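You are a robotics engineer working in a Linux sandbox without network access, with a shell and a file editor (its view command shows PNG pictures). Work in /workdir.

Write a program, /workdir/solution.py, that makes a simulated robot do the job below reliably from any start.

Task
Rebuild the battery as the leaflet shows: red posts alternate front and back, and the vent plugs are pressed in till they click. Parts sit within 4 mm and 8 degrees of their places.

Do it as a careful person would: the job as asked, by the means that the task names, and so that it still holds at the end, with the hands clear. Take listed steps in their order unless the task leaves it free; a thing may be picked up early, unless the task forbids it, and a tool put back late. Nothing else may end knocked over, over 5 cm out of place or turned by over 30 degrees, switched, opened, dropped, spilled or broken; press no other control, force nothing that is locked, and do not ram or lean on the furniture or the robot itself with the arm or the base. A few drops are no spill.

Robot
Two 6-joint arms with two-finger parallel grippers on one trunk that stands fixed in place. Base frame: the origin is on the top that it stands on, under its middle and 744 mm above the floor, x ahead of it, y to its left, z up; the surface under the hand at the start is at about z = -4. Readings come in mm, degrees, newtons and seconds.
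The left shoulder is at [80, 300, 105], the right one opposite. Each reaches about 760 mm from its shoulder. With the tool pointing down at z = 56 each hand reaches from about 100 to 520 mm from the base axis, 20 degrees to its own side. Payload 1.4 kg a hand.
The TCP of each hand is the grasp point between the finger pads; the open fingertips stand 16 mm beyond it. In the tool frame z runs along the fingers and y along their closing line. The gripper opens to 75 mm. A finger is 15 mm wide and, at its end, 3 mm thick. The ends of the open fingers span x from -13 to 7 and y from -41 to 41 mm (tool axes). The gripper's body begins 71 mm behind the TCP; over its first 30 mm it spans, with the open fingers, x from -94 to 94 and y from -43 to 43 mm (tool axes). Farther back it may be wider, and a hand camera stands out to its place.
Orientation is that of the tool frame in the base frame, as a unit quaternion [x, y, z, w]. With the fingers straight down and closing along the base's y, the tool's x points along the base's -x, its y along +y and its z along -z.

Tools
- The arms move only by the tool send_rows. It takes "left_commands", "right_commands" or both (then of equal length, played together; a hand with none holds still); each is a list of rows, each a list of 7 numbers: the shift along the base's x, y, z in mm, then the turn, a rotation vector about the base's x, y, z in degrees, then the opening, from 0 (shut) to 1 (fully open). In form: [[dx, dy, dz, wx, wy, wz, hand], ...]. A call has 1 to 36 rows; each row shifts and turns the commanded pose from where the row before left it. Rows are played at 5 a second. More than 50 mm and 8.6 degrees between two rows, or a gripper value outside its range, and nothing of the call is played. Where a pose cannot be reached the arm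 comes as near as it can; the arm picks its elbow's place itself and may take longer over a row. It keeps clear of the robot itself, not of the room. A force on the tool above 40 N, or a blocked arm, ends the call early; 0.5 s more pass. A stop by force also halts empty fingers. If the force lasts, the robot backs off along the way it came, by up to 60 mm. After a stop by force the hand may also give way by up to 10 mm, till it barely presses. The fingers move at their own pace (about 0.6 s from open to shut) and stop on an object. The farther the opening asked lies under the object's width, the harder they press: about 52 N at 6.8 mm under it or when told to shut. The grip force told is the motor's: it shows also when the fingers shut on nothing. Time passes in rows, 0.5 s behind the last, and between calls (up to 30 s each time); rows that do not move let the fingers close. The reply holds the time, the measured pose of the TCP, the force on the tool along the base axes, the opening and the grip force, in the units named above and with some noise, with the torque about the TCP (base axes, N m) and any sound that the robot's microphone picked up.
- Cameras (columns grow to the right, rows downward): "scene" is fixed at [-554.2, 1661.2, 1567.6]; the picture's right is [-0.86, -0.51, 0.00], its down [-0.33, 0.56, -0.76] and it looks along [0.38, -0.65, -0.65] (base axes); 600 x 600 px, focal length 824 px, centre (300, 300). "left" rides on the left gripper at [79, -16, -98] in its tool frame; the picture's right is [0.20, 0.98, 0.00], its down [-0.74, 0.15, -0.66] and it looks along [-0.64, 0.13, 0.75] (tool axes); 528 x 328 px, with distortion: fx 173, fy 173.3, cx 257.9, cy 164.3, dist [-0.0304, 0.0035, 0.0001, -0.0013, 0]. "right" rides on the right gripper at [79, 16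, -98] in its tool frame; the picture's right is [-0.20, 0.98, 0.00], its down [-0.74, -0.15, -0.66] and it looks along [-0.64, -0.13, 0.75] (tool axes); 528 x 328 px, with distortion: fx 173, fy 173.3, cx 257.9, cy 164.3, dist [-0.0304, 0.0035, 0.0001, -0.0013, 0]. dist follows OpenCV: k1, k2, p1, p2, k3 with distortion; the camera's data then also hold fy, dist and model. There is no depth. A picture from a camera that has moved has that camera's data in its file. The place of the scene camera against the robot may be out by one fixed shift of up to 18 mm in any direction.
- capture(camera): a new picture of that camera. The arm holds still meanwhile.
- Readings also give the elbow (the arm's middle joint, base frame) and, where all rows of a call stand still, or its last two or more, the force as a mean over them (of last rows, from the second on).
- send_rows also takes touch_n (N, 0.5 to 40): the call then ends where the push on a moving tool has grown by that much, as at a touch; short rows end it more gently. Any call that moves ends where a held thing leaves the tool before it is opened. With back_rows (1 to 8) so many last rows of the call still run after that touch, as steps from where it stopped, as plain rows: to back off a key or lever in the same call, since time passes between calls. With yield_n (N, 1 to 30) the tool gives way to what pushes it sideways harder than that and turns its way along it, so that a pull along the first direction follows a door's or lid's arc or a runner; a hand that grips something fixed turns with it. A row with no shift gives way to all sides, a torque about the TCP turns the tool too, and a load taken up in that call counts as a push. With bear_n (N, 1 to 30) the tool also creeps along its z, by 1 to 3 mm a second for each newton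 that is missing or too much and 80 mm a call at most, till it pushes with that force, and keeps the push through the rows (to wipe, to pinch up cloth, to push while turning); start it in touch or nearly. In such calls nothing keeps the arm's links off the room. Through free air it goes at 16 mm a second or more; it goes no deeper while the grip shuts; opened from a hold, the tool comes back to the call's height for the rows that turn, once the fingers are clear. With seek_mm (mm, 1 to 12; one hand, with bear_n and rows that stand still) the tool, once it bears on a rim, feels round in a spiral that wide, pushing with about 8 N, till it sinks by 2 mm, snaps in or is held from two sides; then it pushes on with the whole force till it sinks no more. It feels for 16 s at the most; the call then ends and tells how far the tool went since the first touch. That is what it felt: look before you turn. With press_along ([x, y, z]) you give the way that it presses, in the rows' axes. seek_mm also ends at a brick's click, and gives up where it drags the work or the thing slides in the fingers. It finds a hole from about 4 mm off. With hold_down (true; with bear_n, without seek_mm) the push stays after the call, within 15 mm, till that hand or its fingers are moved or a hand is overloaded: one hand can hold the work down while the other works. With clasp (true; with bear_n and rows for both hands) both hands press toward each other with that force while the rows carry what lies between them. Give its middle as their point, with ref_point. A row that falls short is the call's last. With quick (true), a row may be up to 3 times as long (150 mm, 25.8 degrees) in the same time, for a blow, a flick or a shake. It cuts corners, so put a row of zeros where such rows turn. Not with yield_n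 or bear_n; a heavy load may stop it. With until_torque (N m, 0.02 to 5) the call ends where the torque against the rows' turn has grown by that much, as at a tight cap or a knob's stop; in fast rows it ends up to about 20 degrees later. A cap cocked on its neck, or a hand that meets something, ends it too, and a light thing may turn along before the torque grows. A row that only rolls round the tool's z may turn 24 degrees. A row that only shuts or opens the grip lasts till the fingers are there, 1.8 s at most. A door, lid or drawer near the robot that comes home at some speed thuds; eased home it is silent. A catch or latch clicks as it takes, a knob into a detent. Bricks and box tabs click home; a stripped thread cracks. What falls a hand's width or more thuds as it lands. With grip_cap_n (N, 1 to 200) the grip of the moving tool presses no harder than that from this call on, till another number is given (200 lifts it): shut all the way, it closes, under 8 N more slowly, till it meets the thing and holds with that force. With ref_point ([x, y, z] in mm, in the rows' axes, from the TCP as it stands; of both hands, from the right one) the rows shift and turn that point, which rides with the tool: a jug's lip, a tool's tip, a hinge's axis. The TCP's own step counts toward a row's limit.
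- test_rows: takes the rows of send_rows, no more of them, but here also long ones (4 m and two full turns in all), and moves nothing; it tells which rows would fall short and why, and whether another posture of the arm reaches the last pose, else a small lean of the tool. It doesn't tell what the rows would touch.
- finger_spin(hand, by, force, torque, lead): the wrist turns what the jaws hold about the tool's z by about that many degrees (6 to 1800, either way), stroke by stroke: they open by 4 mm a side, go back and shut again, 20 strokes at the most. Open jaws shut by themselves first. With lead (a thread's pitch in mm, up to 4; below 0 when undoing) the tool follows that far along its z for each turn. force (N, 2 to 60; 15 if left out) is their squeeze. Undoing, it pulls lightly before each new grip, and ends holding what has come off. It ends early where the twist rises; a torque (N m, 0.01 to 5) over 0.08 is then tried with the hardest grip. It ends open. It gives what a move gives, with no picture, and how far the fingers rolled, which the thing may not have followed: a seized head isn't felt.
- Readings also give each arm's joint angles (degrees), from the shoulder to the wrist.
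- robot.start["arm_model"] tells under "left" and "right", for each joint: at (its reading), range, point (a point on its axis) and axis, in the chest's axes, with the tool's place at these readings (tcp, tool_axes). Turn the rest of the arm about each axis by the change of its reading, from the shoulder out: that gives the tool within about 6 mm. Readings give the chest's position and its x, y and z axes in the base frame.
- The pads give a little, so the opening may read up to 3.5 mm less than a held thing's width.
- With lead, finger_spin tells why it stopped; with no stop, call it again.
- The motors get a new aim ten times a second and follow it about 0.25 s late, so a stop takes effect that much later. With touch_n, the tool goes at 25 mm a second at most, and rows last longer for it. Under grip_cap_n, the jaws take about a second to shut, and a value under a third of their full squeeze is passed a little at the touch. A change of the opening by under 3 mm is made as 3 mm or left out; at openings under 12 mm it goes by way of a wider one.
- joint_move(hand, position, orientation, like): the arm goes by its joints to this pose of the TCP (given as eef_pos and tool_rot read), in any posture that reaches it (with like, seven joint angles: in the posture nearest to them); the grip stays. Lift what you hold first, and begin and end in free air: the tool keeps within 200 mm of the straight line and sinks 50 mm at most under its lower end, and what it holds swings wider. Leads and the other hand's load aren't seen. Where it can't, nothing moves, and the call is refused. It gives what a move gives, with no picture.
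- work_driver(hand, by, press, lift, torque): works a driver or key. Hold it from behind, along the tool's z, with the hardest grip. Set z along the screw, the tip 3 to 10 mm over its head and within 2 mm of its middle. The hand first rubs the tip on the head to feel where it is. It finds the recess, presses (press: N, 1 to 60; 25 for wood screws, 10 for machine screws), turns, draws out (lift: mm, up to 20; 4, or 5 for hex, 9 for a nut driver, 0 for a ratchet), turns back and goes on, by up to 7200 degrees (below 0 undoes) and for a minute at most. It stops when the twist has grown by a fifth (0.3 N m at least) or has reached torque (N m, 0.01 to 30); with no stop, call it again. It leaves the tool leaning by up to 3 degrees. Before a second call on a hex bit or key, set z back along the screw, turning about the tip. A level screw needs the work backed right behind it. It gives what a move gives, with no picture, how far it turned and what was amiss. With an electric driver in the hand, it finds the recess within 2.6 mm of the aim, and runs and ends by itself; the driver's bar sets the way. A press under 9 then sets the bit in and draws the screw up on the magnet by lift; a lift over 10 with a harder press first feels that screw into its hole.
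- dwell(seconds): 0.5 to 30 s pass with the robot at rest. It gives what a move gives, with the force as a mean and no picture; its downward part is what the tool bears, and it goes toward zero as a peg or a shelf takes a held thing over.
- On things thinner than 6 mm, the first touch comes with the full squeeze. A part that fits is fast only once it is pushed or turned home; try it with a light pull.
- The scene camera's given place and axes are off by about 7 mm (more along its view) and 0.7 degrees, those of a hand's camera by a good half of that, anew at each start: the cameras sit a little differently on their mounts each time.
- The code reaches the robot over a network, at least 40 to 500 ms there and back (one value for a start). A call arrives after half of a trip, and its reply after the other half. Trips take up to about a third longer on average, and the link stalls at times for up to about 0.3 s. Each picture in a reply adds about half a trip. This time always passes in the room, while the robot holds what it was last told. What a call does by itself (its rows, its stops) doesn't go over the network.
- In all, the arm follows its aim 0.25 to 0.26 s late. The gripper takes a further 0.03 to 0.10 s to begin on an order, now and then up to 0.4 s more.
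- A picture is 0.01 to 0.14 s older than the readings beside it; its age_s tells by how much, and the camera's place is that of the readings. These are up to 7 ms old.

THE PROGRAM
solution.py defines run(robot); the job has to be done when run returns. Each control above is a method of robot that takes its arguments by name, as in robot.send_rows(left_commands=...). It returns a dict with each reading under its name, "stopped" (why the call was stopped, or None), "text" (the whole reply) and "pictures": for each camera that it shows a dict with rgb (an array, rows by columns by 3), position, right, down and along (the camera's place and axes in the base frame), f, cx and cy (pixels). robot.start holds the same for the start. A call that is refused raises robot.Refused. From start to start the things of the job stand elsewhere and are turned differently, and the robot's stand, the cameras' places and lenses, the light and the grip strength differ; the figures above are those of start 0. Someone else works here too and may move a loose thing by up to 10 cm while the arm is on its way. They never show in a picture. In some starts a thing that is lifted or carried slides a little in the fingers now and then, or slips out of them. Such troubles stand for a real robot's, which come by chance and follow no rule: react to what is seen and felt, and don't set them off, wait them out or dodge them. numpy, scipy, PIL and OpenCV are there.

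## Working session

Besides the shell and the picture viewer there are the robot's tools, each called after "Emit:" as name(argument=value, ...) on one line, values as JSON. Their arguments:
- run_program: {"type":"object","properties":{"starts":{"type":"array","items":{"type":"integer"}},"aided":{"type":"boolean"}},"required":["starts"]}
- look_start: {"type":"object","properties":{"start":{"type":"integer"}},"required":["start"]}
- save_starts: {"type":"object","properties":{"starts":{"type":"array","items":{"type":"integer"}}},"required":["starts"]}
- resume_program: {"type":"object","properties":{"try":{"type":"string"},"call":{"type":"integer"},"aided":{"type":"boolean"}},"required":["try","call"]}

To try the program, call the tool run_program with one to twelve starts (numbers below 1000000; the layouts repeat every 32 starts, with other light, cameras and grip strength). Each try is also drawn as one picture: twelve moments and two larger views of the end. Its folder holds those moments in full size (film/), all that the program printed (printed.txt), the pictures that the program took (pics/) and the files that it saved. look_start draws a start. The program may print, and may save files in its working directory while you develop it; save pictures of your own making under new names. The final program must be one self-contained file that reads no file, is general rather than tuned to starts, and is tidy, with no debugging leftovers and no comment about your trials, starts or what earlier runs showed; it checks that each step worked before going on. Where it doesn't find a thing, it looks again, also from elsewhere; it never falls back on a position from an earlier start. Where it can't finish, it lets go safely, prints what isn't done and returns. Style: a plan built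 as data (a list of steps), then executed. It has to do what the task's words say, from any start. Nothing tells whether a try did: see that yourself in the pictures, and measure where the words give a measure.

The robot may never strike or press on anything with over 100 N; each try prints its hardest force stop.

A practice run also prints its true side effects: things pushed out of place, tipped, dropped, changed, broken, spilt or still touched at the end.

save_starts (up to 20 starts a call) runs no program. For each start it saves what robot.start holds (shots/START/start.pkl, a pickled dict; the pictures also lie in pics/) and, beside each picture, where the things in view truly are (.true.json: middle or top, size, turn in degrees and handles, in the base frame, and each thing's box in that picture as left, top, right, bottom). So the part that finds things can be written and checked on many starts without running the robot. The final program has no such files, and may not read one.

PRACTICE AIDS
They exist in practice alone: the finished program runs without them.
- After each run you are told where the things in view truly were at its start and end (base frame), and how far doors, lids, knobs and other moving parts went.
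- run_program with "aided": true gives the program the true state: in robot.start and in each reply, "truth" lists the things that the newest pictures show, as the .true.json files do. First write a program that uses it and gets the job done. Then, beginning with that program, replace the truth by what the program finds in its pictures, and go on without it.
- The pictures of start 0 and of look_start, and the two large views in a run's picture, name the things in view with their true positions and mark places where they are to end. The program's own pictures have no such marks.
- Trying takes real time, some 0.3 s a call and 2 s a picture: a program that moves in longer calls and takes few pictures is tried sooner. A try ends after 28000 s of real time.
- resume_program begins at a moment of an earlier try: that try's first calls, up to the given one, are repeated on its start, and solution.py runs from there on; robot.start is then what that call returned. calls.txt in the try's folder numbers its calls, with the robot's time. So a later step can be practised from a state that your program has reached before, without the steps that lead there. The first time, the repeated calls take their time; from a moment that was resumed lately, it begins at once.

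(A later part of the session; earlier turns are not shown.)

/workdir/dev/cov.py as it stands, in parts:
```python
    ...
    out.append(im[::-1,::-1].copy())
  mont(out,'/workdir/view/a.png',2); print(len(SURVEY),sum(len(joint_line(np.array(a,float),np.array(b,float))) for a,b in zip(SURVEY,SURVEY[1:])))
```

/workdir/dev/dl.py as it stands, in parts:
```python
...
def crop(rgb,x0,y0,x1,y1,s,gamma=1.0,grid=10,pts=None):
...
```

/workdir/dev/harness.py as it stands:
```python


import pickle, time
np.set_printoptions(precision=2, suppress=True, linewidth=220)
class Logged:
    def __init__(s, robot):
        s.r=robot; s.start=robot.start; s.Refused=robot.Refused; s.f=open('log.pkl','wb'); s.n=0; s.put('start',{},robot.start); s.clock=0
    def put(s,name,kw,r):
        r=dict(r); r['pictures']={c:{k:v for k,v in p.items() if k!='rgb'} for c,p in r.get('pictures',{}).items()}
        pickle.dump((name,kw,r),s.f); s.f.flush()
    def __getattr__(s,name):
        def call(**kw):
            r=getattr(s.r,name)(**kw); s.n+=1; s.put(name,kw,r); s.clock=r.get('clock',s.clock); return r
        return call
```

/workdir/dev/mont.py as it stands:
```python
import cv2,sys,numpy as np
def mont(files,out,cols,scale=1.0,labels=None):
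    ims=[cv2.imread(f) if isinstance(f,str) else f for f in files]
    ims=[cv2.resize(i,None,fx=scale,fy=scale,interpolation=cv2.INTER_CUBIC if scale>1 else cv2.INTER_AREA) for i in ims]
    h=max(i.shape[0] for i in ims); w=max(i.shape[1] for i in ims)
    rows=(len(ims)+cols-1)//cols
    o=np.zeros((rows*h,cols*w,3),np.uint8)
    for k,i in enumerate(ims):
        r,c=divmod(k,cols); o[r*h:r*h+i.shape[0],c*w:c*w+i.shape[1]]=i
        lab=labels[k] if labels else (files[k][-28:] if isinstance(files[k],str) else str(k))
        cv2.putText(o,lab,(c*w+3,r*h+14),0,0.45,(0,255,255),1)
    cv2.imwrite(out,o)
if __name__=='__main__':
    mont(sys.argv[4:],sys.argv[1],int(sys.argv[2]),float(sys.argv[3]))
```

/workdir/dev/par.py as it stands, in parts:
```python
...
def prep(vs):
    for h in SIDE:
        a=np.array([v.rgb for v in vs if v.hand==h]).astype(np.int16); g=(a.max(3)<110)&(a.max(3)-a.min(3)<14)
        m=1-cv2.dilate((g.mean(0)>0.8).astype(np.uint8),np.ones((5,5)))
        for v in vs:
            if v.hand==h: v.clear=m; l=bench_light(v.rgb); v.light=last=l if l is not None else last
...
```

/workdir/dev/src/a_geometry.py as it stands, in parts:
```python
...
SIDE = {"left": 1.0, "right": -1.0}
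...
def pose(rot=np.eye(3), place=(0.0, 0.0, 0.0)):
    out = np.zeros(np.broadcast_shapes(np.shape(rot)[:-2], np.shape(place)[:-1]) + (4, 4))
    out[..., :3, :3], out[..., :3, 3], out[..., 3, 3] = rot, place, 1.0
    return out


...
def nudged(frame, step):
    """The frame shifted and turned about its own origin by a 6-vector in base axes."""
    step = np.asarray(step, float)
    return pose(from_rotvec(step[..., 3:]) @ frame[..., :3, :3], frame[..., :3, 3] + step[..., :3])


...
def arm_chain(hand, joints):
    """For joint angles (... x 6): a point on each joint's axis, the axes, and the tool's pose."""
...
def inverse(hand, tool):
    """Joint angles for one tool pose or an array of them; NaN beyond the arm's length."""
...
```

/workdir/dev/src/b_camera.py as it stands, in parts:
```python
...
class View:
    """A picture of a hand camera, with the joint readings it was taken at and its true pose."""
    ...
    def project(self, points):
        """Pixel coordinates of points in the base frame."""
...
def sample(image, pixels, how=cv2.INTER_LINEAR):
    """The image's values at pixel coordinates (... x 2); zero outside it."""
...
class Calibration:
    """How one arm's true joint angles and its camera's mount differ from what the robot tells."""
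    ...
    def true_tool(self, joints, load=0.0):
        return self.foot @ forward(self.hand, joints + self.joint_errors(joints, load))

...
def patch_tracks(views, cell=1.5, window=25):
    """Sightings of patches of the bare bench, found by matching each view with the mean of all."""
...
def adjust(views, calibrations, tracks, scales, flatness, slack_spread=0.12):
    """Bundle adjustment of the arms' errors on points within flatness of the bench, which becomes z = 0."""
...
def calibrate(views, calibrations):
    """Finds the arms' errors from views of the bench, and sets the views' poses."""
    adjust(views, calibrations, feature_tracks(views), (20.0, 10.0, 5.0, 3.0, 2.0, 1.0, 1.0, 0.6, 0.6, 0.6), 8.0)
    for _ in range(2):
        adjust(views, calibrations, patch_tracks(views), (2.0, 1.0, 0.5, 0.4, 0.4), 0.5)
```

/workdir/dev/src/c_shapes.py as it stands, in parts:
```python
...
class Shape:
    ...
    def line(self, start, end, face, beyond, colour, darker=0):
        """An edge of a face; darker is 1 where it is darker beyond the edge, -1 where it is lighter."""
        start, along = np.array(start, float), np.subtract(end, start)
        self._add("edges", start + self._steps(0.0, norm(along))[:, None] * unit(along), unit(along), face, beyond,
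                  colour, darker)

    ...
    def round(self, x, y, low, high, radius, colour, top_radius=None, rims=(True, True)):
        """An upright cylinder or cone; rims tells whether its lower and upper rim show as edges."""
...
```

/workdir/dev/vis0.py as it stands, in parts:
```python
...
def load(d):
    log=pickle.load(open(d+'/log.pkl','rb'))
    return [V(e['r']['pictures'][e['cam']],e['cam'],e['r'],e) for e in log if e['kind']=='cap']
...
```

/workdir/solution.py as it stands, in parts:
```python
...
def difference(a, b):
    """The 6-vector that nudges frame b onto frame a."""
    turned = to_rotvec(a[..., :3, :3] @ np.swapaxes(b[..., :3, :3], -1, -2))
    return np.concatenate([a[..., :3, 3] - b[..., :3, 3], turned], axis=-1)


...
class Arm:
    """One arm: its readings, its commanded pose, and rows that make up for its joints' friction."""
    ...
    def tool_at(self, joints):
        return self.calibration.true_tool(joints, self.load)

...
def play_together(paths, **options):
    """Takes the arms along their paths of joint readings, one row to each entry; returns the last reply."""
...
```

Emit:
run_program(starts=[16])

```text
start 16: the program ran to its end; ended at 399 s after 312 calls; force stops 0; side effects: none; picture: runs/009_start16/film.png
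truly, at the start (base frame, mm): lead plate pack middle [415.0, 195.0, 49.0], turned 6.0 degrees; lead plate pack middle [141.0, 158.0, 49.0], turned -174.0 degrees; lead plate pack middle [292.0, 130.0, 57.0], turned -37.0 degrees; lead plate pack middle [382.0, -113.0, 49.0], turned 38.0 degrees; lead plate pack middle [118.0, -131.0, 49.0], turned 20.0 degrees; lead plate pack middle [469.0, 239.0, 49.0], turned 175.0 degrees; battery lid middle [434.0, -348.0, 20.0], turned -83.0 degrees; lead link middle [351.0, -4.0, 0.0], turned -30.0 degrees; lead link middle [450.0, -186.0, 0.0], turned 15.0 degrees; lead link middle [231.0, -260.0, 6.0], turned -6.0 degrees; lead link middle [169.0, -33.0, 0.0], turned -83.0 degrees; lead link middle [137.0, -350.0, 0.0], turned -167.0 degrees; vent plug middle [329.0, -261.0, 13.0], turned 97.0 degrees; vent plug middle [334.0, -300.0, 13.0], turned 97.0 degrees; vent plug middle [339.0, -340.0, 13.0], turned 97.0 degrees; vent plug middle [343.0, -380.0, 13.0], turned 97.0 degrees
truly, at the end (base frame, mm): lead plate pack middle [415.0, 195.0, 49.0], turned 6.0 degrees; lead plate pack middle [141.0, 158.0, 49.0], turned -174.0 degrees; lead plate pack middle [292.0, 130.0, 57.0], turned -37.0 degrees; lead plate pack middle [382.0, -113.0, 49.0], turned 38.0 degrees; lead plate pack middle [118.0, -131.0, 49.0], turned 20.0 degrees; lead plate pack middle [469.0, 239.0, 49.0], turned 175.0 degrees; battery lid middle [434.0, -348.0, 20.0], turned -83.0 degrees; lead link middle [351.0, -4.0, 0.0], turned -30.0 degrees; lead link middle [450.0, -186.0, 0.0], turned 15.0 degrees; lead link middle [231.0, -260.0, 6.0], turned -6.0 degrees; lead link middle [169.0, -33.0, 0.0], turned -83.0 degrees; lead link middle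 [137.0, -350.0, 0.0], turned -167.0 degrees; plus terminal cover middle [192.0, -524.0, 5.0], turned 61.0 degrees; vent plug middle [329.0, -261.0, 13.0], turned 97.0 degrees; vent plug middle [334.0, -300.0, 13.0], turned 97.0 degrees; vent plug middle [339.0, -340.0, 13.0], turned 97.0 degrees
survey done 83.2
no (292, 130, 95) -120 25
no (292, 130, 95) 45 25
[-3.5  3.3  0.5] [ 2.1 -2.8 -0.9] [ 1.1 -0.4 -0. ] [-1.2  0.9  0.1] [ 0.1 -0.9  2.2] hold [ 1.7 -1.9  0.3] [ 1.7 -1.9  0.3] down [ 0.4 -0.8 -1. ]
[-2.6 -0.7  1.1] [ 1.4 -0.9 -0.3] [ 2.  -0.7 -0.6] [-1.4 -0.1  0.1] [0.5 0.7 0.7] hold [-1.2 -0.4  0.7] [-1.2 -0.4  0.7] down [-1.1 -0.5 -0.9]
[-1.7 -0.7 -1.2] [ 0.6 -0.5  0.8] [ 0.1 -1.   0.7] [-0.1  0.4 -0. ] [ 0.1  0.6 -0. ] hold [-0.1  0.3  0.4] [-0.1  0.3  0.4] down [ 0.3  0.2 -0.6]
[-1.1 -0.3  0.5] [-0.5 -0.7 -0.9] [ 0.   0.1 -0.4] [ 0.6  0.9 -0.3] [-0.5 -0.9 -0.3] hold [ 0.4  0.3 -0.3] [ 0.4  0.3 -0.3] down [ 1.5 -0.2  1.2]
[-1.3 -1.5 -1.6] [ 1.3 -0.1  1.8] [-2.   1.1 -1.7] [-0.5  0.9 -0.8] [ 0.9 -0.   0.1] hold [-0.2 -1.4  0.4] [-0.2 -1.4  0.4] down [ 0.2 -2.5  0.9]
[-5.6 -1.3 -1.1] [1.3 1.8 0.6] [ 0.8 -1.6  1.3] [-0.2 -0.2 -0.5] [ 0.8 -0.2 -1.1] hold [ 0.4  0.5 -1.1] [ 0.4  0.5 -1.1] down [ 1.6 -1.4  0.5]
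[-1.2  0.9 -0.7] [ 0.6 -1.5 -0.5] [ 1.2 -1.3 -0.3] [-0.9  1.7  1.2] [-1.3  0.5  0.9] hold [ 1.6 -0.7 -0.3] [ 1.6 -0.7 -0.3] down [ 1.2 -0.8 -0.4]
[-0.2 -1.8 -0.4] [-2.4  2.2 -0.4] [ 1.9 -0.9 -0.2] [-1.5 -0.2 -0.4] [ 1.   0.1 -0. ] hold [-1.  -0.7 -0.2] [-1.  -0.7 -0.2] down [-0.  -1.2  1.3]
(0, 0, -4) [-2.2 -1.4 17.9] [0.2 0.1 2.6]
(0, 0, -8) [-2.  -2.2 15.1] [ 0.4 -0.1  0.7]
(0, 0, -12) [-2.2 -2.3 12.7] [ 1.7 -1.7  3.9]
(0, 0, -18) [-2.  -2.3 12.4] [ 0.2 -1.5  8.5]
(0, 0, -24) [-2.2 -2.6 12.2] [ 2.  -3.  14.7]
(6, 0, -24) [ 0.7 -2.  12.4] [-2.7  0.5 11.4]
(-6, 0, -24) [-3.  -2.5 12.5] [ 3.5 -2.4 10.8]
(0, 6, -24) [-0.6 -1.4 12.5] [-0.1 -3.9 10.5]
(0, -6, -24) [-2.2 -2.8 12.3] [ 1.   4.5 10.4]
(0, 0, -16) [-0.7 -2.1 12.9] [ 0.2 -5.2  4.3]
(0, 0, 20) [-0.5  1.8 40.1] [-0.5  0.9 -1.1]
(0, 0, -4) [-1.4 -2.  19.5] [-0.3 -0.1  1.2]
(0, 0, -8) [-1.9 -2.  15.5] [ 0.7 -0.4  1.9]
(0, 0, -12) [-1.6 -2.2 12.7] [-0.1  1.2  2.5]
(0, 0, -18) [-1.7 -2.3 12.3] [ 1.6 -2.7  8.8]
(0, 0, -24) [-2.  -2.4 12.2] [ 1.2 -1.5 11.6]
(6, 0, -24) [ 0.3 -1.2 12.3] [-2.3  0.8  6.8]
(-6, 0, -24) [-2.6 -2.4 12.6] [ 2.7 -2.5  8.5]
(0, 6, -24) [-0.2 -0.9 12.7] [ 1.  -4.3  6.7]
(0, -6, -24) [-1.9 -2.7 12.3] [-0.9  4.   6.3]
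(0, 0, -16) [-0.4 -1.6 13.1] [ 2.1 -4.8  3.5]
(0, 0, 20) [-1.7  2.  38.1] [-0.8  0.3 -1.2]
touch [ 198.66 -619.31   37.58] [-0.8  0.4  0.3]
jm [ 0.08  0.63  0.76 -0.66 -0.33  0.06] 0.8999999999999773
jm [ 0.06  0.69  0.77 -0.72 -0.33  0.07] 1.0
```

```bash
cd /workdir/dev && cat >> dl.py <<'E'
def readlog(d):
    f=open(d+'/log.pkl','rb'); out=[]
    while True:
        try: out.append(pickle.load(f))
        except Exception: return out
def told(h,r): return pose(Rotation.from_quat(r[h+'_tool_rot']).as_matrix(),r[h+'_eef_pos'])
def jr(h,r):
    j,s=r[h+'_joint angles'],SIDE[h]; return np.array([-s*j[0],j[1],j[3],j[4],s*(j[5]-90),s*j[6]])
E
cat > k6.py <<'E'
from dl import *
L=readlog('/workdir/runs/009_start16'); h='right'; cmd=told(h,L[0][2]); D=[]
for i,(n,kw,r) in enumerate(L):
    if n=='send_rows' and h+'_commands' in kw:
        for row in kw[h+'_commands']: cmd=nudged(cmd,row[:6])
        D.append((i,len(kw[h+'_commands']),inverse(h,cmd),inverse(h,told(h,r)),jr(h,r),r))
pickle.dump(D,open('/tmp/D.pkl','wb'))
k=[j for j,d in enumerate(D) if d[1]==1][0]
for j in list(range(k-1,k+7))+list(range(k+35,k+43))+list(range(k+53,k+70)):
    a,b=D[j-1],D[j]; print(b[1],'dcmd',b[2]-a[2],'dq',b[3]-a[3],'q-cmd',b[3]-b[2],'jr-q',b[4]-b[3])
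E
python k6.py
```

```text
6 dcmd [-23.74  15.67   7.56   0.21  -2.68  10.85] dq [-23.37  14.27   8.28   0.2   -2.65  10.35] q-cmd [ 0.21 -0.98  0.05  0.14  0.42 -0.85] jr-q [-0.09  0.01  0.04 -0.1   0.11  0.1 ]
1 dcmd [ 0.33  0.38 -1.1  -1.79  0.17  0.55] dq [-0.07  0.88 -0.83 -1.04  0.17  0.78] q-cmd [-0.19 -0.49  0.32  0.88  0.41 -0.61] jr-q [-0.02  0.03 -0.03 -0.06 -0.06  0.02]
1 dcmd [ 0.44 -1.69  1.13  1.45 -0.27 -0.83] dq [ 0.26 -0.47  0.4   0.13 -0.18 -0.11] q-cmd [-0.37  0.73 -0.41 -0.44  0.51  0.12] jr-q [ 0.02  0.01 -0.04  0.01  0.02 -0.08]
1 dcmd [-0.6  -0.02  0.03  0.22  0.22 -0.13] dq [-0.1  -0.23  0.29  0.3  -0.06 -0.15] q-cmd [ 0.13  0.52 -0.14 -0.36  0.23  0.09] jr-q [ 0.03 -0.06  0.07  0.01 -0.02 -0.12]
1 dcmd [-0.08  1.07 -0.96 -0.39  0.52  0.13] dq [-0.19  0.23 -0.81  0.18  0.22 -0.04] q-cmd [ 0.01 -0.32  0.01  0.2  -0.07 -0.07] jr-q [ 0.02  0.01 -0.01 -0.06  0.06  0.11]
1 dcmd [ 0.72 -0.1   1.25 -1.04 -0.59  0.3 ] dq [ 0.21  0.07  0.36 -0.7  -0.26  0.15] q-cmd [-0.49 -0.15 -0.88  0.55  0.26 -0.23] jr-q [ 0.01 -0.06  0.13 -0.07  0.02 -0.03]
1 dcmd [0. 0. 0. 0. 0. 0.] dq [-0.01 -0.12  0.14 -0.13  0.05  0.01] q-cmd [-0.51 -0.26 -0.74  0.42  0.32 -0.21] jr-q [ 0.02  0.05 -0.01  0.06 -0.03 -0.05]
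1 dcmd [0. 0. 0. 0. 0. 0.] dq [0. 0. 0. 0. 0. 0.] q-cmd [-0.51 -0.26 -0.74  0.42  0.32 -0.21] jr-q [ 0.02  0.05 -0.01  0.06 -0.03 -0.05]
3 dcmd [ 4.62 -3.12 -5.99 -2.    2.08 -3.6 ] dq [ 4.41 -3.09 -5.02 -1.9   1.31 -3.28] q-cmd [-0.65  0.85  0.38  0.66 -0.26  0.62] jr-q [ 0.04 -0.02  0.04 -0.06  0.    0.07]
1 dcmd [ 0.37 -0.25 -0.03 -0.11 -0.94 -0.32] dq [ 0.54 -0.42 -0.19 -0.33 -0.39 -0.61] q-cmd [-0.48  0.68  0.22  0.43  0.28  0.32] jr-q [-0.01 -0.01  0.03 -0.03 -0.01 -0.01]
1 dcmd [-0.73  0.85  0.78  1.13  0.96  0.89] dq [-0.27  0.03  0.7   0.33  0.27  0.24] q-cmd [-0.01 -0.14  0.14 -0.37 -0.4  -0.33] jr-q [-0.04 -0.04  0.03 -0.06  0.12  0.15]
1 dcmd [ 0.48  0.66 -1.17 -0.5  -0.33  0.05] dq [ 0.11  0.14 -0.38  0.03  0.1   0.24] q-cmd [-0.38 -0.66  0.93  0.15  0.03 -0.14] jr-q [ 0.05  0.02  0.01 -0.09 -0.08 -0.09]
1 dcmd [-0.09 -0.02 -0.16 -0.64 -0.8  -0.79] dq [ 0.08  0.04 -0.22 -0.26 -0.27 -0.43] q-cmd [-0.2  -0.6   0.87  0.52  0.57  0.21] jr-q [ 0.06 -0.01  0.03 -0.02 -0.11 -0.06]
1 dcmd [-0.41 -0.19  0.29  0.68  0.49  0.85] dq [-0.28 -0.01 -0.07  0.08  0.1   0.52] q-cmd [-0.08 -0.43  0.51 -0.08  0.18 -0.11] jr-q [ 0.05  0.    0.    0.1  -0.02 -0.08]
1 dcmd [0. 0. 0. 0. 0. 0.] dq [ 0.   -0.01  0.03 -0.03  0.    0.  ] q-cmd [-0.08 -0.43  0.54 -0.1   0.18 -0.11] jr-q [ 0.05  0.01 -0.03  0.13 -0.02 -0.08]
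1 dcmd [0. 0. 0. 0. 0. 0.] dq [0. 0. 0. 0. 0. 0.] q-cmd [-0.08 -0.43  0.54 -0.1   0.18 -0.11] jr-q [ 0.05  0.01 -0.03  0.13 -0.02 -0.08]
7 dcmd [ 3.32  2.17  0.78  5.57 -7.07 35.74] dq [ 3.3   0.32  1.71  4.26 -7.07 35.08] q-cmd [-0.42 -0.6  -0.19 -0.36  0.57 -0.37] jr-q [-0.02  0.12 -0.1   0.12 -0.03 -0.05]
1 dcmd [ 0.14 -0.01 -0.8  -0.97 -0.12  0.07] dq [ 0.03  0.49 -0.67 -0.07 -0.07 -0.02] q-cmd [-0.54 -0.1  -0.06  0.55  0.62 -0.45] jr-q [ 0.05  0.03 -0.03 -0.02 -0.06 -0.03]
1 dcmd [ 0.11 -1.69  1.15 -0.45 -0.05  0.09] dq [ 0.12 -0.32  0.34 -0.36  0.02  0.24] q-cmd [-0.53  1.27 -0.87  0.65  0.7  -0.29] jr-q [ 0.03  0.04 -0.07  0.04 -0.08  0.02]
1 dcmd [-0.03 -0.17  0.17  1.14 -0.08 -0.76] dq [ 0.07 -0.7   0.55  0.24 -0.1  -0.19] q-cmd [-0.43  0.74 -0.48 -0.26  0.68  0.28] jr-q [-0.04  0.04 -0.02  0.01  0.01  0.01]
1 dcmd [-0.38  1.72 -1.08 -0.04  0.09  0.14] dq [-0.19  0.34 -0.36  0.17 -0.   -0.05] q-cmd [-0.24 -0.64  0.25 -0.05  0.59  0.1 ] jr-q [-0.05 -0.    0.03 -0.06  0.02  0.05]
1 dcmd [ 0.44  0.18 -0.03 -0.87  0.11  0.36] dq [ 0.23  0.15  0.06 -0.6   0.1   0.13] q-cmd [-0.45 -0.67  0.33  0.22  0.58 -0.14] jr-q [ 0.02  0.05 -0.02  0.04 -0.08  0.03]
1 dcmd [0. 0. 0. 0. 0. 0.] dq [ 0.    0.16 -0.19  0.2  -0.01 -0.01] q-cmd [-0.45 -0.51  0.14  0.42  0.57 -0.15] jr-q [ 0.02 -0.11  0.17 -0.16 -0.07  0.04]
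1 dcmd [0. 0. 0. 0. 0. 0.] dq [0. 0. 0. 0. 0. 0.] q-cmd [-0.45 -0.51  0.14  0.42  0.57 -0.15] jr-q [ 0.02 -0.11  0.17 -0.16 -0.07  0.04]
4 dcmd [-0.07 -1.62  3.53 -2.59  0.01  0.07] dq [-0.02 -0.26  2.69 -2.2  -0.09  0.13] q-cmd [-0.4   0.84 -0.69  0.81  0.47 -0.09] jr-q [-0.06  0.05 -0.12  0.04  0.02 -0.09]
7 dcmd [19.78  5.22 -5.71 -0.93 14.52 13.42] dq [19.66  3.7  -4.45 -1.57 13.58 13.28] q-cmd [-0.52 -0.68  0.56  0.16 -0.48 -0.24] jr-q [-0.02 -0.04  0.03  0.01  0.04  0.03]
1 dcmd [ 0.24  0.08 -0.21  1.49  0.03 -0.3 ] dq [ 0.29 -0.01 -0.01  0.98  0.14 -0.01] q-cmd [-0.47 -0.77  0.76 -0.34 -0.36  0.05] jr-q [-0.01 -0.04  0.05 -0.06  0.1   0.04]
1 dcmd [-0.25  0.09 -0.2  -1.69 -0.56 -0.24] dq [-0.03  0.22 -0.32 -0.97 -0.07 -0.12] q-cmd [-0.24 -0.63  0.64  0.38  0.12  0.17] jr-q [ 0.02 -0.06  0.07 -0.1  -0.03  0.06]
1 dcmd [-0.12 -0.67  0.61  1.48 -0.19  0.36] dq [-0.16 -0.04  0.09  0.7  -0.08  0.07] q-cmd [-0.28 -0.01  0.11 -0.4   0.24 -0.12] jr-q [-0.02 -0.02 -0.03  0.01 -0.05 -0.01]
1 dcmd [ 0.43 -0.46  0.14 -1.42  0.19  0.01] dq [ 0.22 -0.11  0.05 -0.53  0.07 -0.02] q-cmd [-0.49  0.35  0.02  0.49  0.12 -0.14] jr-q [-0.05  0.09 -0.08  0.04  0.07  0.01]
1 dcmd [-0.45  0.07 -0.12  1.07 -0.18  0.08] dq [-0.29  0.03 -0.01  0.32  0.01  0.06] q-cmd [-0.33  0.31  0.14 -0.26  0.31 -0.16] jr-q [ 0.04  0.06 -0.08  0.02  0.06 -0.05]
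1 dcmd [0. 0. 0. 0. 0. 0.] dq [0. 0. 0. 0. 0. 0.] q-cmd [-0.33  0.31  0.14 -0.26  0.31 -0.16] jr-q [ 0.04  0.06 -0.08  0.02  0.06 -0.05]
1 dcmd [0. 0. 0. 0. 0. 0.] dq [0. 0. 0. 0. 0. 0.] q-cmd [-0.33  0.31  0.14 -0.26  0.31 -0.16] jr-q [ 0.04  0.06 -0.08  0.02  0.06 -0.05]
```

```bash
cd /workdir/dev && cat > e6.py <<'E'
def run(robot):
    robot=Logged(robot); L,R=arms=[Arm(robot,h) for h in SIDE]
    H=Arm.FRICTION.copy(); Arm.FRICTION=np.zeros(6); H=np.array([.35,.65,.55,.5,.45,.35])
    rng=np.random.default_rng(0); q0=np.array([0,5,78,84,0,0.])
    play_together({a:q0+np.linspace(1,0,8)[:,None]*(a.aim-q0) for a in arms})
    alt=lambda n:(-1.)**np.arange(n)
    pats={'none':np.zeros(2),'a6':alt(6)*np.linspace(2,.6,6),'a6big':alt(6)*np.linspace(4,1,6),'a10':alt(10)*np.linspace(2.5,.3,10),'a4':alt(4)*np.linspace(1.5,.6,4),
      'b10':np.repeat(alt(5)*np.linspace(1.8,.5,5),2),'small10':alt(10)*.4,'c8':alt(8)*np.linspace(1.2,.6,8),'tiny6':alt(6)*.1}
    for sg in ([1,1,-1,1,1,1],[1,1,1,1,1,1]):
      for name,p in pats.items():
        if sg[2]==1 and name not in('a6','c8'): continue
        E={a:[] for a in arms}
        for k in range(8):
            q=q0+rng.normal(size=6)*1.0
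            path=np.vstack([(q+L.aim)/2,q,q+p[:,None]*H*sg*min(1,2.0/abs(p).max() if sg[2]==1 else 1),q])
            try: play_together({a:path for a in arms})
            except robot.Refused as e: print('refused',name); return
            for a in arms: E[a].append(np.r_[difference(a.tool,a.tool_at(q))[:3],a.joints-q])
        for a in arms: print(name,sg[2],a.hand[0],'sd',np.std(E[a],0),'mean',np.mean(E[a],0)[:3])
E
sed -i "s/np.linspace(4,1,6)/np.linspace(3.2,1,6)/; s/min(1,2.0\/abs(p).max()/min(1,1.6\/abs(p).max()/" e6.py
cat src/*.py harness.py e6.py > ../solution.py
```

```text
(no output)
```

Emit:
run_program(starts=[16])

```text
start 16: the program ran to its end; ended at 239 s after 89 calls; force stops 0; side effects: none; picture: runs/010_start16/film.png
truly, at the start (base frame, mm): lead plate pack middle [415.0, 195.0, 49.0], turned 6.0 degrees; lead plate pack middle [141.0, 158.0, 49.0], turned -174.0 degrees; lead plate pack middle [292.0, 130.0, 57.0], turned -37.0 degrees; lead plate pack middle [382.0, -113.0, 49.0], turned 38.0 degrees; lead plate pack middle [118.0, -131.0, 49.0], turned 20.0 degrees; lead plate pack middle [469.0, 239.0, 49.0], turned 175.0 degrees; battery lid middle [434.0, -348.0, 20.0], turned -83.0 degrees; lead link middle [351.0, -4.0, 0.0], turned -30.0 degrees; lead link middle [450.0, -186.0, 0.0], turned 15.0 degrees; lead link middle [231.0, -260.0, 6.0], turned -6.0 degrees; lead link middle [169.0, -33.0, 0.0], turned -83.0 degrees; lead link middle [137.0, -350.0, 0.0], turned -167.0 degrees; vent plug middle [329.0, -261.0, 13.0], turned 97.0 degrees; vent plug middle [334.0, -300.0, 13.0], turned 97.0 degrees; vent plug middle [339.0, -340.0, 13.0], turned 97.0 degrees; vent plug middle [343.0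, -380.0, 13.0], turned 97.0 degrees
truly, at the end (base frame, mm): lead plate pack middle [415.0, 195.0, 49.0], turned 6.0 degrees; lead plate pack middle [141.0, 158.0, 49.0], turned -174.0 degrees; lead plate pack middle [292.0, 130.0, 57.0], turned -37.0 degrees; lead plate pack middle [382.0, -113.0, 49.0], turned 38.0 degrees; lead plate pack middle [118.0, -131.0, 49.0], turned 20.0 degrees; lead plate pack middle [469.0, 239.0, 49.0], turned 175.0 degrees; battery lid middle [434.0, -348.0, 20.0], turned -83.0 degrees; lead link middle [351.0, -4.0, 0.0], turned -30.0 degrees; lead link middle [450.0, -186.0, 0.0], turned 15.0 degrees; lead link middle [231.0, -260.0, 6.0], turned -6.0 degrees; lead link middle [169.0, -33.0, 0.0], turned -83.0 degrees; lead link middle [137.0, -350.0, 0.0], turned -167.0 degrees; vent plug middle [329.0, -261.0, 13.0], turned 97.0 degrees; vent plug middle [334.0, -300.0, 13.0], turned 97.0 degrees; vent plug middle [339.0, -340.0, 13.0], turned 97.0 degrees; vent plug middle [343.0, -380.0, 13.0], turned 97.0 degrees
none -1 l sd [3.63 1.25 2.58 0.27 0.5  0.47 0.51 0.38 0.2 ] mean [ 0.77 -0.11 -0.3 ]
none -1 r sd [2.97 1.46 2.75 0.2  0.44 0.45 0.42 0.34 0.18] mean [ 0.33  0.2  -0.91]
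a6 -1 l sd [0.46 0.41 0.26 0.07 0.09 0.14 0.15 0.09 0.12] mean [ 0.22  0.62 -1.3 ]
a6 -1 r sd [0.5  0.51 0.2  0.1  0.09 0.14 0.1  0.08 0.13] mean [-0.11  0.18 -0.8 ]
a6big -1 l sd [0.58 0.44 0.39 0.08 0.15 0.22 0.12 0.15 0.11] mean [-0.29  0.1  -1.48]
a6big -1 r sd [0.57 0.63 0.44 0.14 0.19 0.19 0.14 0.11 0.08] mean [-0.77  0.05 -1.04]
a10 -1 l sd [0.64 0.59 0.68 0.11 0.1  0.22 0.19 0.11 0.15] mean [ 0.04  0.77 -0.58]
a10 -1 r sd [0.51 0.32 0.36 0.08 0.15 0.25 0.2  0.08 0.1 ] mean [-0.6   0.62  0.12]
a4 -1 l sd [0.85 0.67 1.35 0.11 0.22 0.18 0.28 0.06 0.13] mean [-0.23  0.59 -1.37]
a4 -1 r sd [0.75 0.66 1.43 0.08 0.22 0.1  0.17 0.12 0.17] mean [-0.68  0.28 -0.94]
b10 -1 l sd [0.46 0.5  0.44 0.08 0.12 0.18 0.15 0.05 0.08] mean [-0.64  0.27 -0.1 ]
b10 -1 r sd [0.55 0.46 0.79 0.11 0.1  0.14 0.18 0.06 0.06] mean [-0.59  0.28  0.  ]
small10 -1 l sd [1.55 1.07 2.01 0.15 0.3  0.24 0.33 0.24 0.11] mean [-0.25  0.27  0.02]
small10 -1 r sd [1.36 1.13 2.22 0.15 0.39 0.21 0.21 0.28 0.11] mean [-0.72  0.27  0.62]
c8 -1 l sd [0.95 0.28 1.6  0.04 0.29 0.24 0.19 0.08 0.08] mean [-1.06  0.18 -0.03]
c8 -1 r sd [0.47 0.54 0.98 0.1  0.1  0.32 0.15 0.15 0.16] mean [-1.12  0.02 -0.2 ]
tiny6 -1 l sd [2.44 1.29 2.15 0.15 0.51 0.41 0.39 0.42 0.21] mean [ 1.31 -0.   -1.3 ]
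tiny6 -1 r sd [2.15 1.57 2.03 0.16 0.55 0.34 0.31 0.29 0.24] mean [ 0.97 -0.03 -1.03]
a6 1 l sd [0.68 0.5  0.67 0.11 0.14 0.21 0.14 0.14 0.12] mean [-0.31  0.15 -1.39]
a6 1 r sd [0.65 0.38 0.62 0.05 0.11 0.11 0.18 0.1  0.07] mean [-0.27  0.03 -0.67]
c8 1 l sd [0.38 0.63 0.6  0.13 0.15 0.2  0.15 0.1  0.1 ] mean [ 0.    0.06 -1.66]
c8 1 r sd [0.58 0.47 0.57 0.11 0.1  0.18 0.13 0.06 0.11] mean [-0.28 -0.25 -1.02]
```

```bash
cd /workdir/dev && cat > k7.py <<'E'
from dl import *
D=pickle.load(open('/tmp/D.pkl','rb'))[:-1]; h='right'
X=[];Y=[]
for i,n,qc,q,_,r in D:
    p,a,t=arm_chain(h,q); F=np.array(r[h+'_wrist_force']);M=np.array(r[h+'_wrist_torque'])
    X.append(q-qc);Y.append(np.cross(a,t[:3,3]-p)@F/1000+a@M)
X=np.array(X);Y=np.array(Y)
for k in range(-26,0): print(X[k],Y[k],D[k][5][h+'_wrist_force'])
print([np.polyfit(X[:-26,j],Y[:-26,j],1)[0].round(2) for j in range(6)],Y[:-26].std(0))
E
python k7.py; cat >> dl.py <<'E'
def loadrun(d):
    L=readlog(d); st=L[0][2]; cal={h:Calibration(h,st) for h in SIDE}; out=[]; last=dict(st)
    fs=sorted(glob.glob(d+'/pics/*.png'),key=lambda f:int(f.split('/')[-1].split('_')[0])); fs=[f for f in fs if '/000_' not in f]
    for n,kw,r in L[1:]:
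        if n!='capture': last.update(r); continue
        h=kw['camera']; f=fs.pop(0); assert h in f
        p=dict(r['pictures'][h]); p['rgb']=cv2.imread(f)[...,::-1].copy()
        v=View(h,p,cal[h],last[h+'_grip_width']); v.file=f; v.all={k:inverse(k,told(k,last)) for k in SIDE}; out.append(v)
    return out,cal
E
cat > k8.py <<'E'
from par import *
d='/workdir/runs/009_start16'
vs,cal=loadrun(d); print(len(vs)); n=64+22
prep(vs[:n]); calibrate(vs[:64],cal); print(cal['left'].errors,cal['right'].errors,sep='\n'); print(len(adjust.debug[1]))
for v in vs[64:]: v.pose=cal[v.hand].true_tool(v.joints)@cal[v.hand].mount
old=[v.pose for v in vs]
for _ in range(2): adjust(vs[:n], cal, patch_tracks(vs[:n]), (2.0, 1.0, 0.5, 0.4, 0.4), 0.5)
print(cal['left'].errors,cal['right'].errors,sep='\n')
print(np.array([difference(v.pose,o) for v,o in zip(vs[64:n],old[64:n])]).std(0))
for v in vs[n:]: v.pose=cal[v.hand].true_tool(v.joints)@cal[v.hand].mount
pickle.dump((vs,cal),open('/tmp/r9.pkl','wb'))
mont([crop(v.rgb,130,0,390,180,1.2,.8,0) for v in vs[n:n+29]],'/workdir/view/a.png',5)
E
python k8.py
```

```text
[-0.09  0.41 -0.34  0.45  0.56  0.58] [ 0.17 -0.36 -1.22 -0.76  0.12 -0.02] [1.4, -3.3, 1.2]
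[-0.25 -0.75 -0.31  0.35  0.56  0.13] [ 0.07 -0.1  -0.28 -0.13  0.04  0.  ] [0.4, -0.7, 0.3]
[-0.23 -0.62 -0.36  0.36  0.49  0.08] [ 0.08 -0.59 -0.41  0.18  0.11  0.01] [0.2, 0.1, 2.6]
[-0.22 -0.57 -0.73  0.68  0.49  0.04] [ 0.08 -0.16 -0.16  0.02  0.09 -0.04] [0.4, -0.1, 0.7]
[-0.25 -0.72 -0.94  1.04  0.49  0.04] [ 0.41 -1.1  -1.37 -0.26  0.23  0.01] [1.7, -1.7, 3.9]
[-0.21 -1.28 -1.66  2.32  0.49 -0.06] [-0.02 -2.3  -2.11 -0.02  0.01  0.03] [0.2, -1.5, 8.5]
[-0.24 -1.84 -2.42  3.63  0.49 -0.03] [ 0.38 -3.95 -3.82 -0.11  0.12 -0.02] [2.0, -3.0, 14.7]
[-0.61 -2.1  -1.38  3.21 -0.84  0.64] [-0.65 -2.77 -1.71  0.76 -0.4   0.16] [-2.7, 0.5, 11.4]
[ 0.6  -1.11 -2.    2.94  0.64 -0.87] [ 0.76 -2.85 -2.96 -0.16  0.39 -0.14] [3.5, -2.4, 10.8]
[-0.64 -1.07 -2.25  2.35  0.35  0.67] [-0.25 -2.87 -3.2  -0.4  -0.12  0.07] [-0.1, -3.9, 10.5]
[ 0.06 -2.48 -0.75  2.72  0.38 -0.33] [ 0.55 -2.36 -0.59  1.33  0.25 -0.07] [1.0, 4.5, 10.4]
[-0.44 -0.25 -1.11  0.45  0.34  0.37] [-0.27 -1.46 -2.49 -0.96 -0.14  0.05] [0.2, -5.2, 4.3]
[-0.25  0.49  0.97 -0.93  0.35  0.26] [-0.02  0.27  0.46  0.12 -0.01  0.06] [-0.5, 0.9, -1.1]
[-0.28 -0.43  0.33 -0.24  0.17 -0.57] [-0.32  0.62  1.51  0.99 -0.1  -0.04] [-2.6, 4.0, -1.7]
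[-0.21 -0.6  -0.68  0.39  0.24 -0.29] [ 0.1  -0.4  -0.47 -0.17  0.07 -0.04] [0.7, -0.7, 1.0]
[-0.21 -0.63 -0.7   0.7   0.21 -0.27] [-0.13 -0.33 -0.16  0.13 -0.06 -0.  ] [-0.3, -0.1, 1.2]
[-0.23 -0.68 -0.62  0.66  0.21 -0.07] [ 0.09 -0.66 -0.55 -0.04  0.06 -0.1 ] [0.7, -0.4, 1.9]
[-0.21 -0.81 -0.73  0.81  0.27 -0.07] [ 0.13 -0.79 -0.19  0.32  0.09 -0.03] [-0.1, 1.2, 2.5]
[-0.19 -1.21 -1.44  1.92  0.27 -0.06] [ 0.12 -3.09 -2.59 -0.24  0.05 -0.02] [1.6, -2.7, 8.8]
[-0.14 -1.89 -1.84  2.77  0.15 -0.07] [ 0.14 -3.9  -2.74  0.18  0.01 -0.04] [1.2, -1.5, 11.6]
[-0.88 -2.39 -0.35  1.44 -0.19  0.89] [-0.58 -2.12 -0.81  0.68 -0.26  0.13] [-2.3, 0.8, 6.8]
[ 0.61 -1.12 -1.43  1.87  0.25 -0.88] [ 0.51 -3.02 -2.67 -0.37  0.14 -0.06] [2.7, -2.5, 8.5]
[-0.54 -0.9  -1.86  1.73 -0.11  0.57] [-0.23 -2.63 -2.74 -0.79 -0.11  0.11] [1.0, -4.3, 6.7]
[ 0.37 -2.44 -0.13  1.77 -0.07 -0.66] [ 0.29 -1.81 -0.03  1.16  0.04 -0.02] [-0.9, 4.0, 6.3]
[-0.26  0.36 -1.67  1.   -0.08  0.27] [-0.   -1.62 -2.32 -1.07  0.02  0.02] [2.1, -4.8, 3.5]
[-0.25  0.8   1.08 -0.9  -0.05  0.25] [-0.2   0.39  0.37  0.04 -0.08  0.03] [-0.8, 0.3, -1.2]
[np.float64(0.27), np.float64(-0.26), np.float64(1.09), np.float64(-0.57), np.float64(-0.07), np.float64(0.02)] [0.36 0.49 1.   0.75 0.13 0.1 ]
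116
[-1.5   1.5  -5.12  0.31  0.32  0.    1.01  0.11  0.16 -1.09 -2.69 -2.86  0.   -0.   -0.   -0.07  0.03  0.   -5.32  0.55  4.8   0.25 -0.9   0.  ]
[-2.73  1.16  3.53  0.2  -0.42 -0.06 -0.12 -0.01 -0.37 -0.12  0.33  2.56  0.   -0.   -0.   -0.05  0.21  0.04 -1.86  2.75  1.8   0.02 -0.63 -0.  ]
6689
[-1.52  1.5  -4.55  0.3   0.31  0.    1.01  0.12  0.19 -1.08 -2.69 -2.87  0.    0.   -0.01 -0.13  0.01  0.01 -4.95  0.19  5.8   0.24 -0.92  0.  ]
[-2.82  0.99  4.31  0.2  -0.5  -0.06 -0.16  0.01 -0.29 -0.14  0.34  2.59  0.   -0.   -0.02 -0.11 -0.08  0.03 -1.89  1.66  2.84  0.03 -0.65 -0.  ]
[0.45 0.71 0.27 0.09 0.08 0.13]
```

View /workdir/view/a.png

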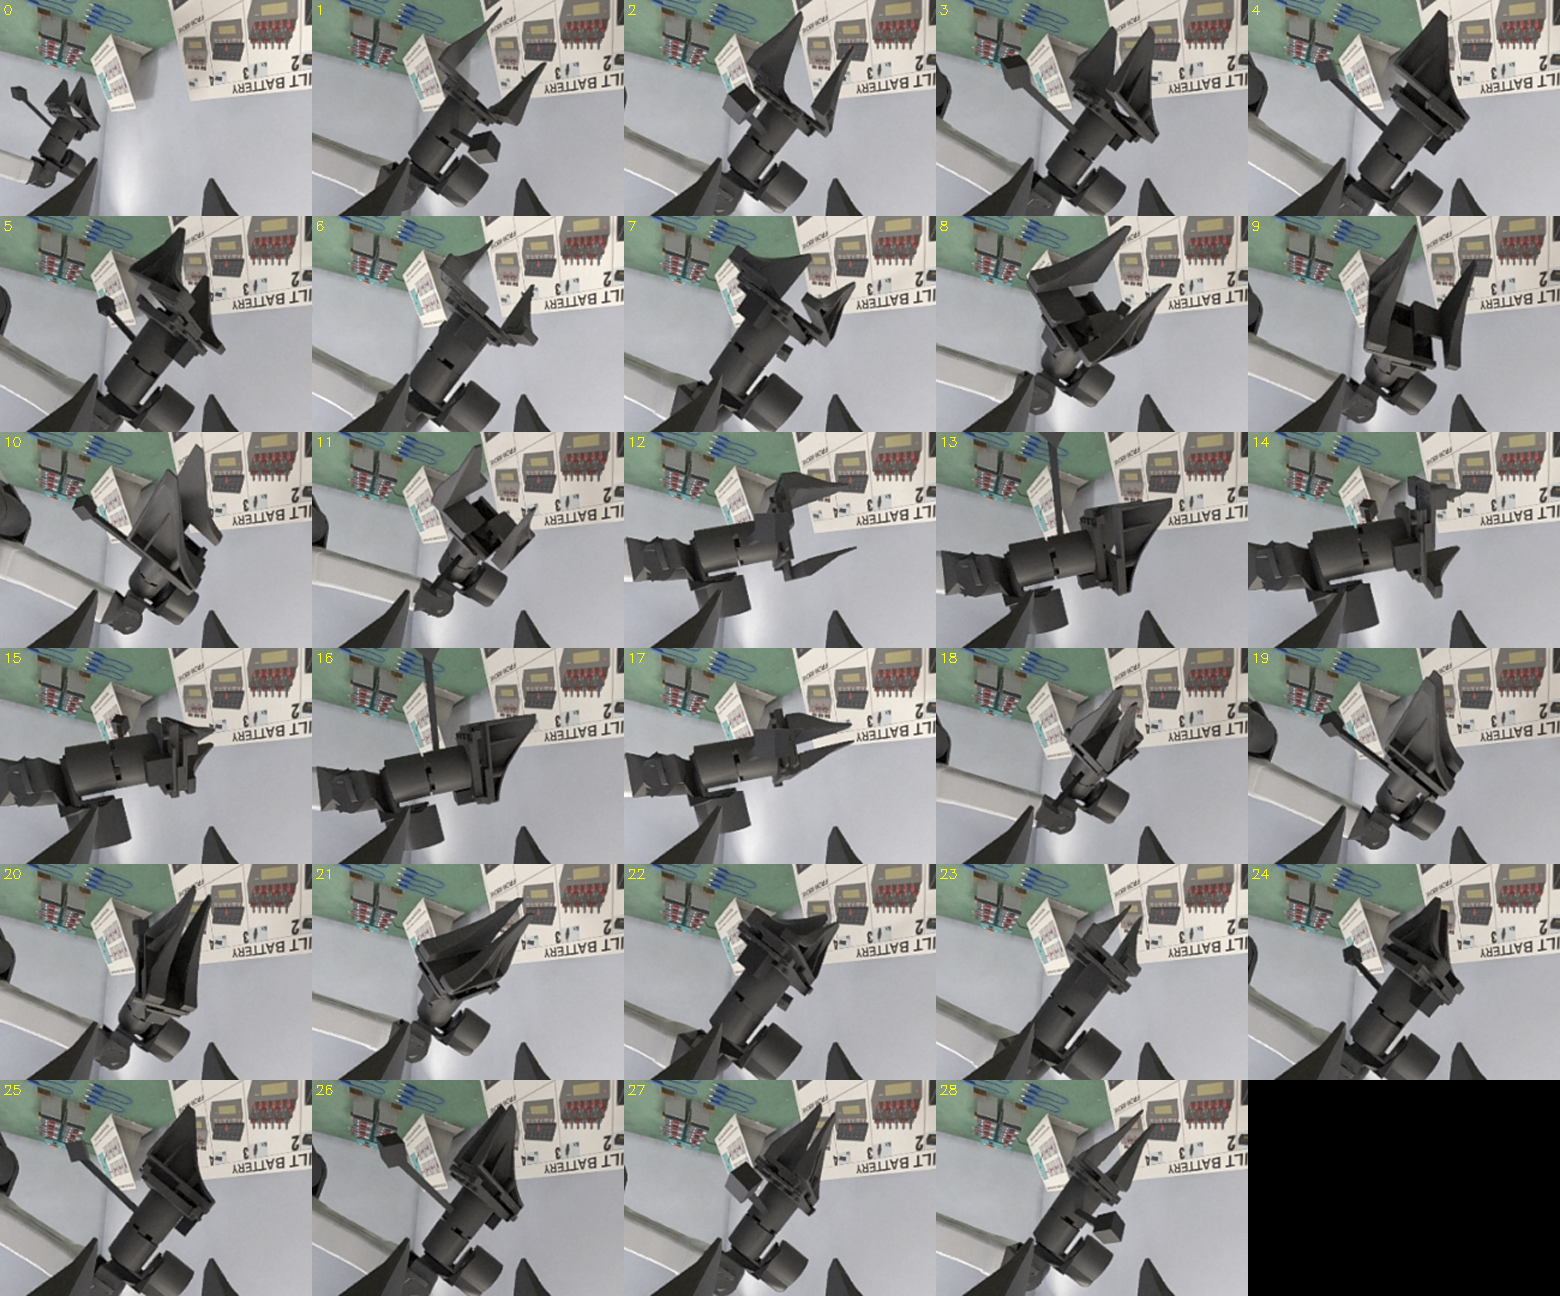

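```bash
cd /workdir/dev && cat > k9.py <<'E'
from par import *
vs,cal=pickle.load(open('/tmp/r9.pkl','rb')); n=86; R=cal['right']; ref=vs[n].rgb.astype(float).mean(2)
xs,ys,zs=np.arange(-110,111,1.5),np.arange(-90,91,1.5),np.arange(-210,31,1.5)
P=np.stack(np.meshgrid(xs,ys,zs,indexing='ij'),-1).astype(np.float32); ims=[]
for w in (vs[n+1:n+15],vs[n+15:n+29]):
    c=np.zeros(P.shape[:3],np.uint8)
    for v in w:
        g=v.rgb.astype(float).mean(2); bg=np.clip((g-55)/np.maximum(ref-55,1),0,1)*(ref>100)
        T=R.true_tool(v.all['right']); c+=sample(bg.astype(np.float32),v.project(P@T[:3,:3].T+T[:3,3]))>0.62
    H=ndimage.binary_opening(c==0,np.ones((1,1,2))); lab,_=ndimage.label(H); H=lab==lab[44,60,60]
    for ax,(u,t) in enumerate(((ys,zs),(xs,zs),(xs,ys))):
        m=H.sum(ax) if ax<2 else H[:,:,zs>-120].sum(2)
        im=np.where(m>0,np.clip(170-m*3,0,255),255).astype(np.uint8).T; im=cv2.cvtColor(cv2.resize(im,None,fx=3.5,fy=3.5,interpolation=0),cv2.COLOR_GRAY2BGR)
        for a in range(-200,120,20):
            X=int((a-u[0]+.75)/1.5*3.5);Y=int((a-t[0]+.75)/1.5*3.5)
            cv2.line(im,(X,0),(X,999),(200,150,0),1); cv2.putText(im,str(a),(X,30),0,.35,(0,0,255)); cv2.line(im,(0,Y),(999,Y),(200,150,0),1); cv2.putText(im,str(a),(0,Y),0,.35,(0,0,255))
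        ims.append(im)
mont(ims,'/workdir/view/a.png',3)
E
python k9.py
```

```text
(no output)
```

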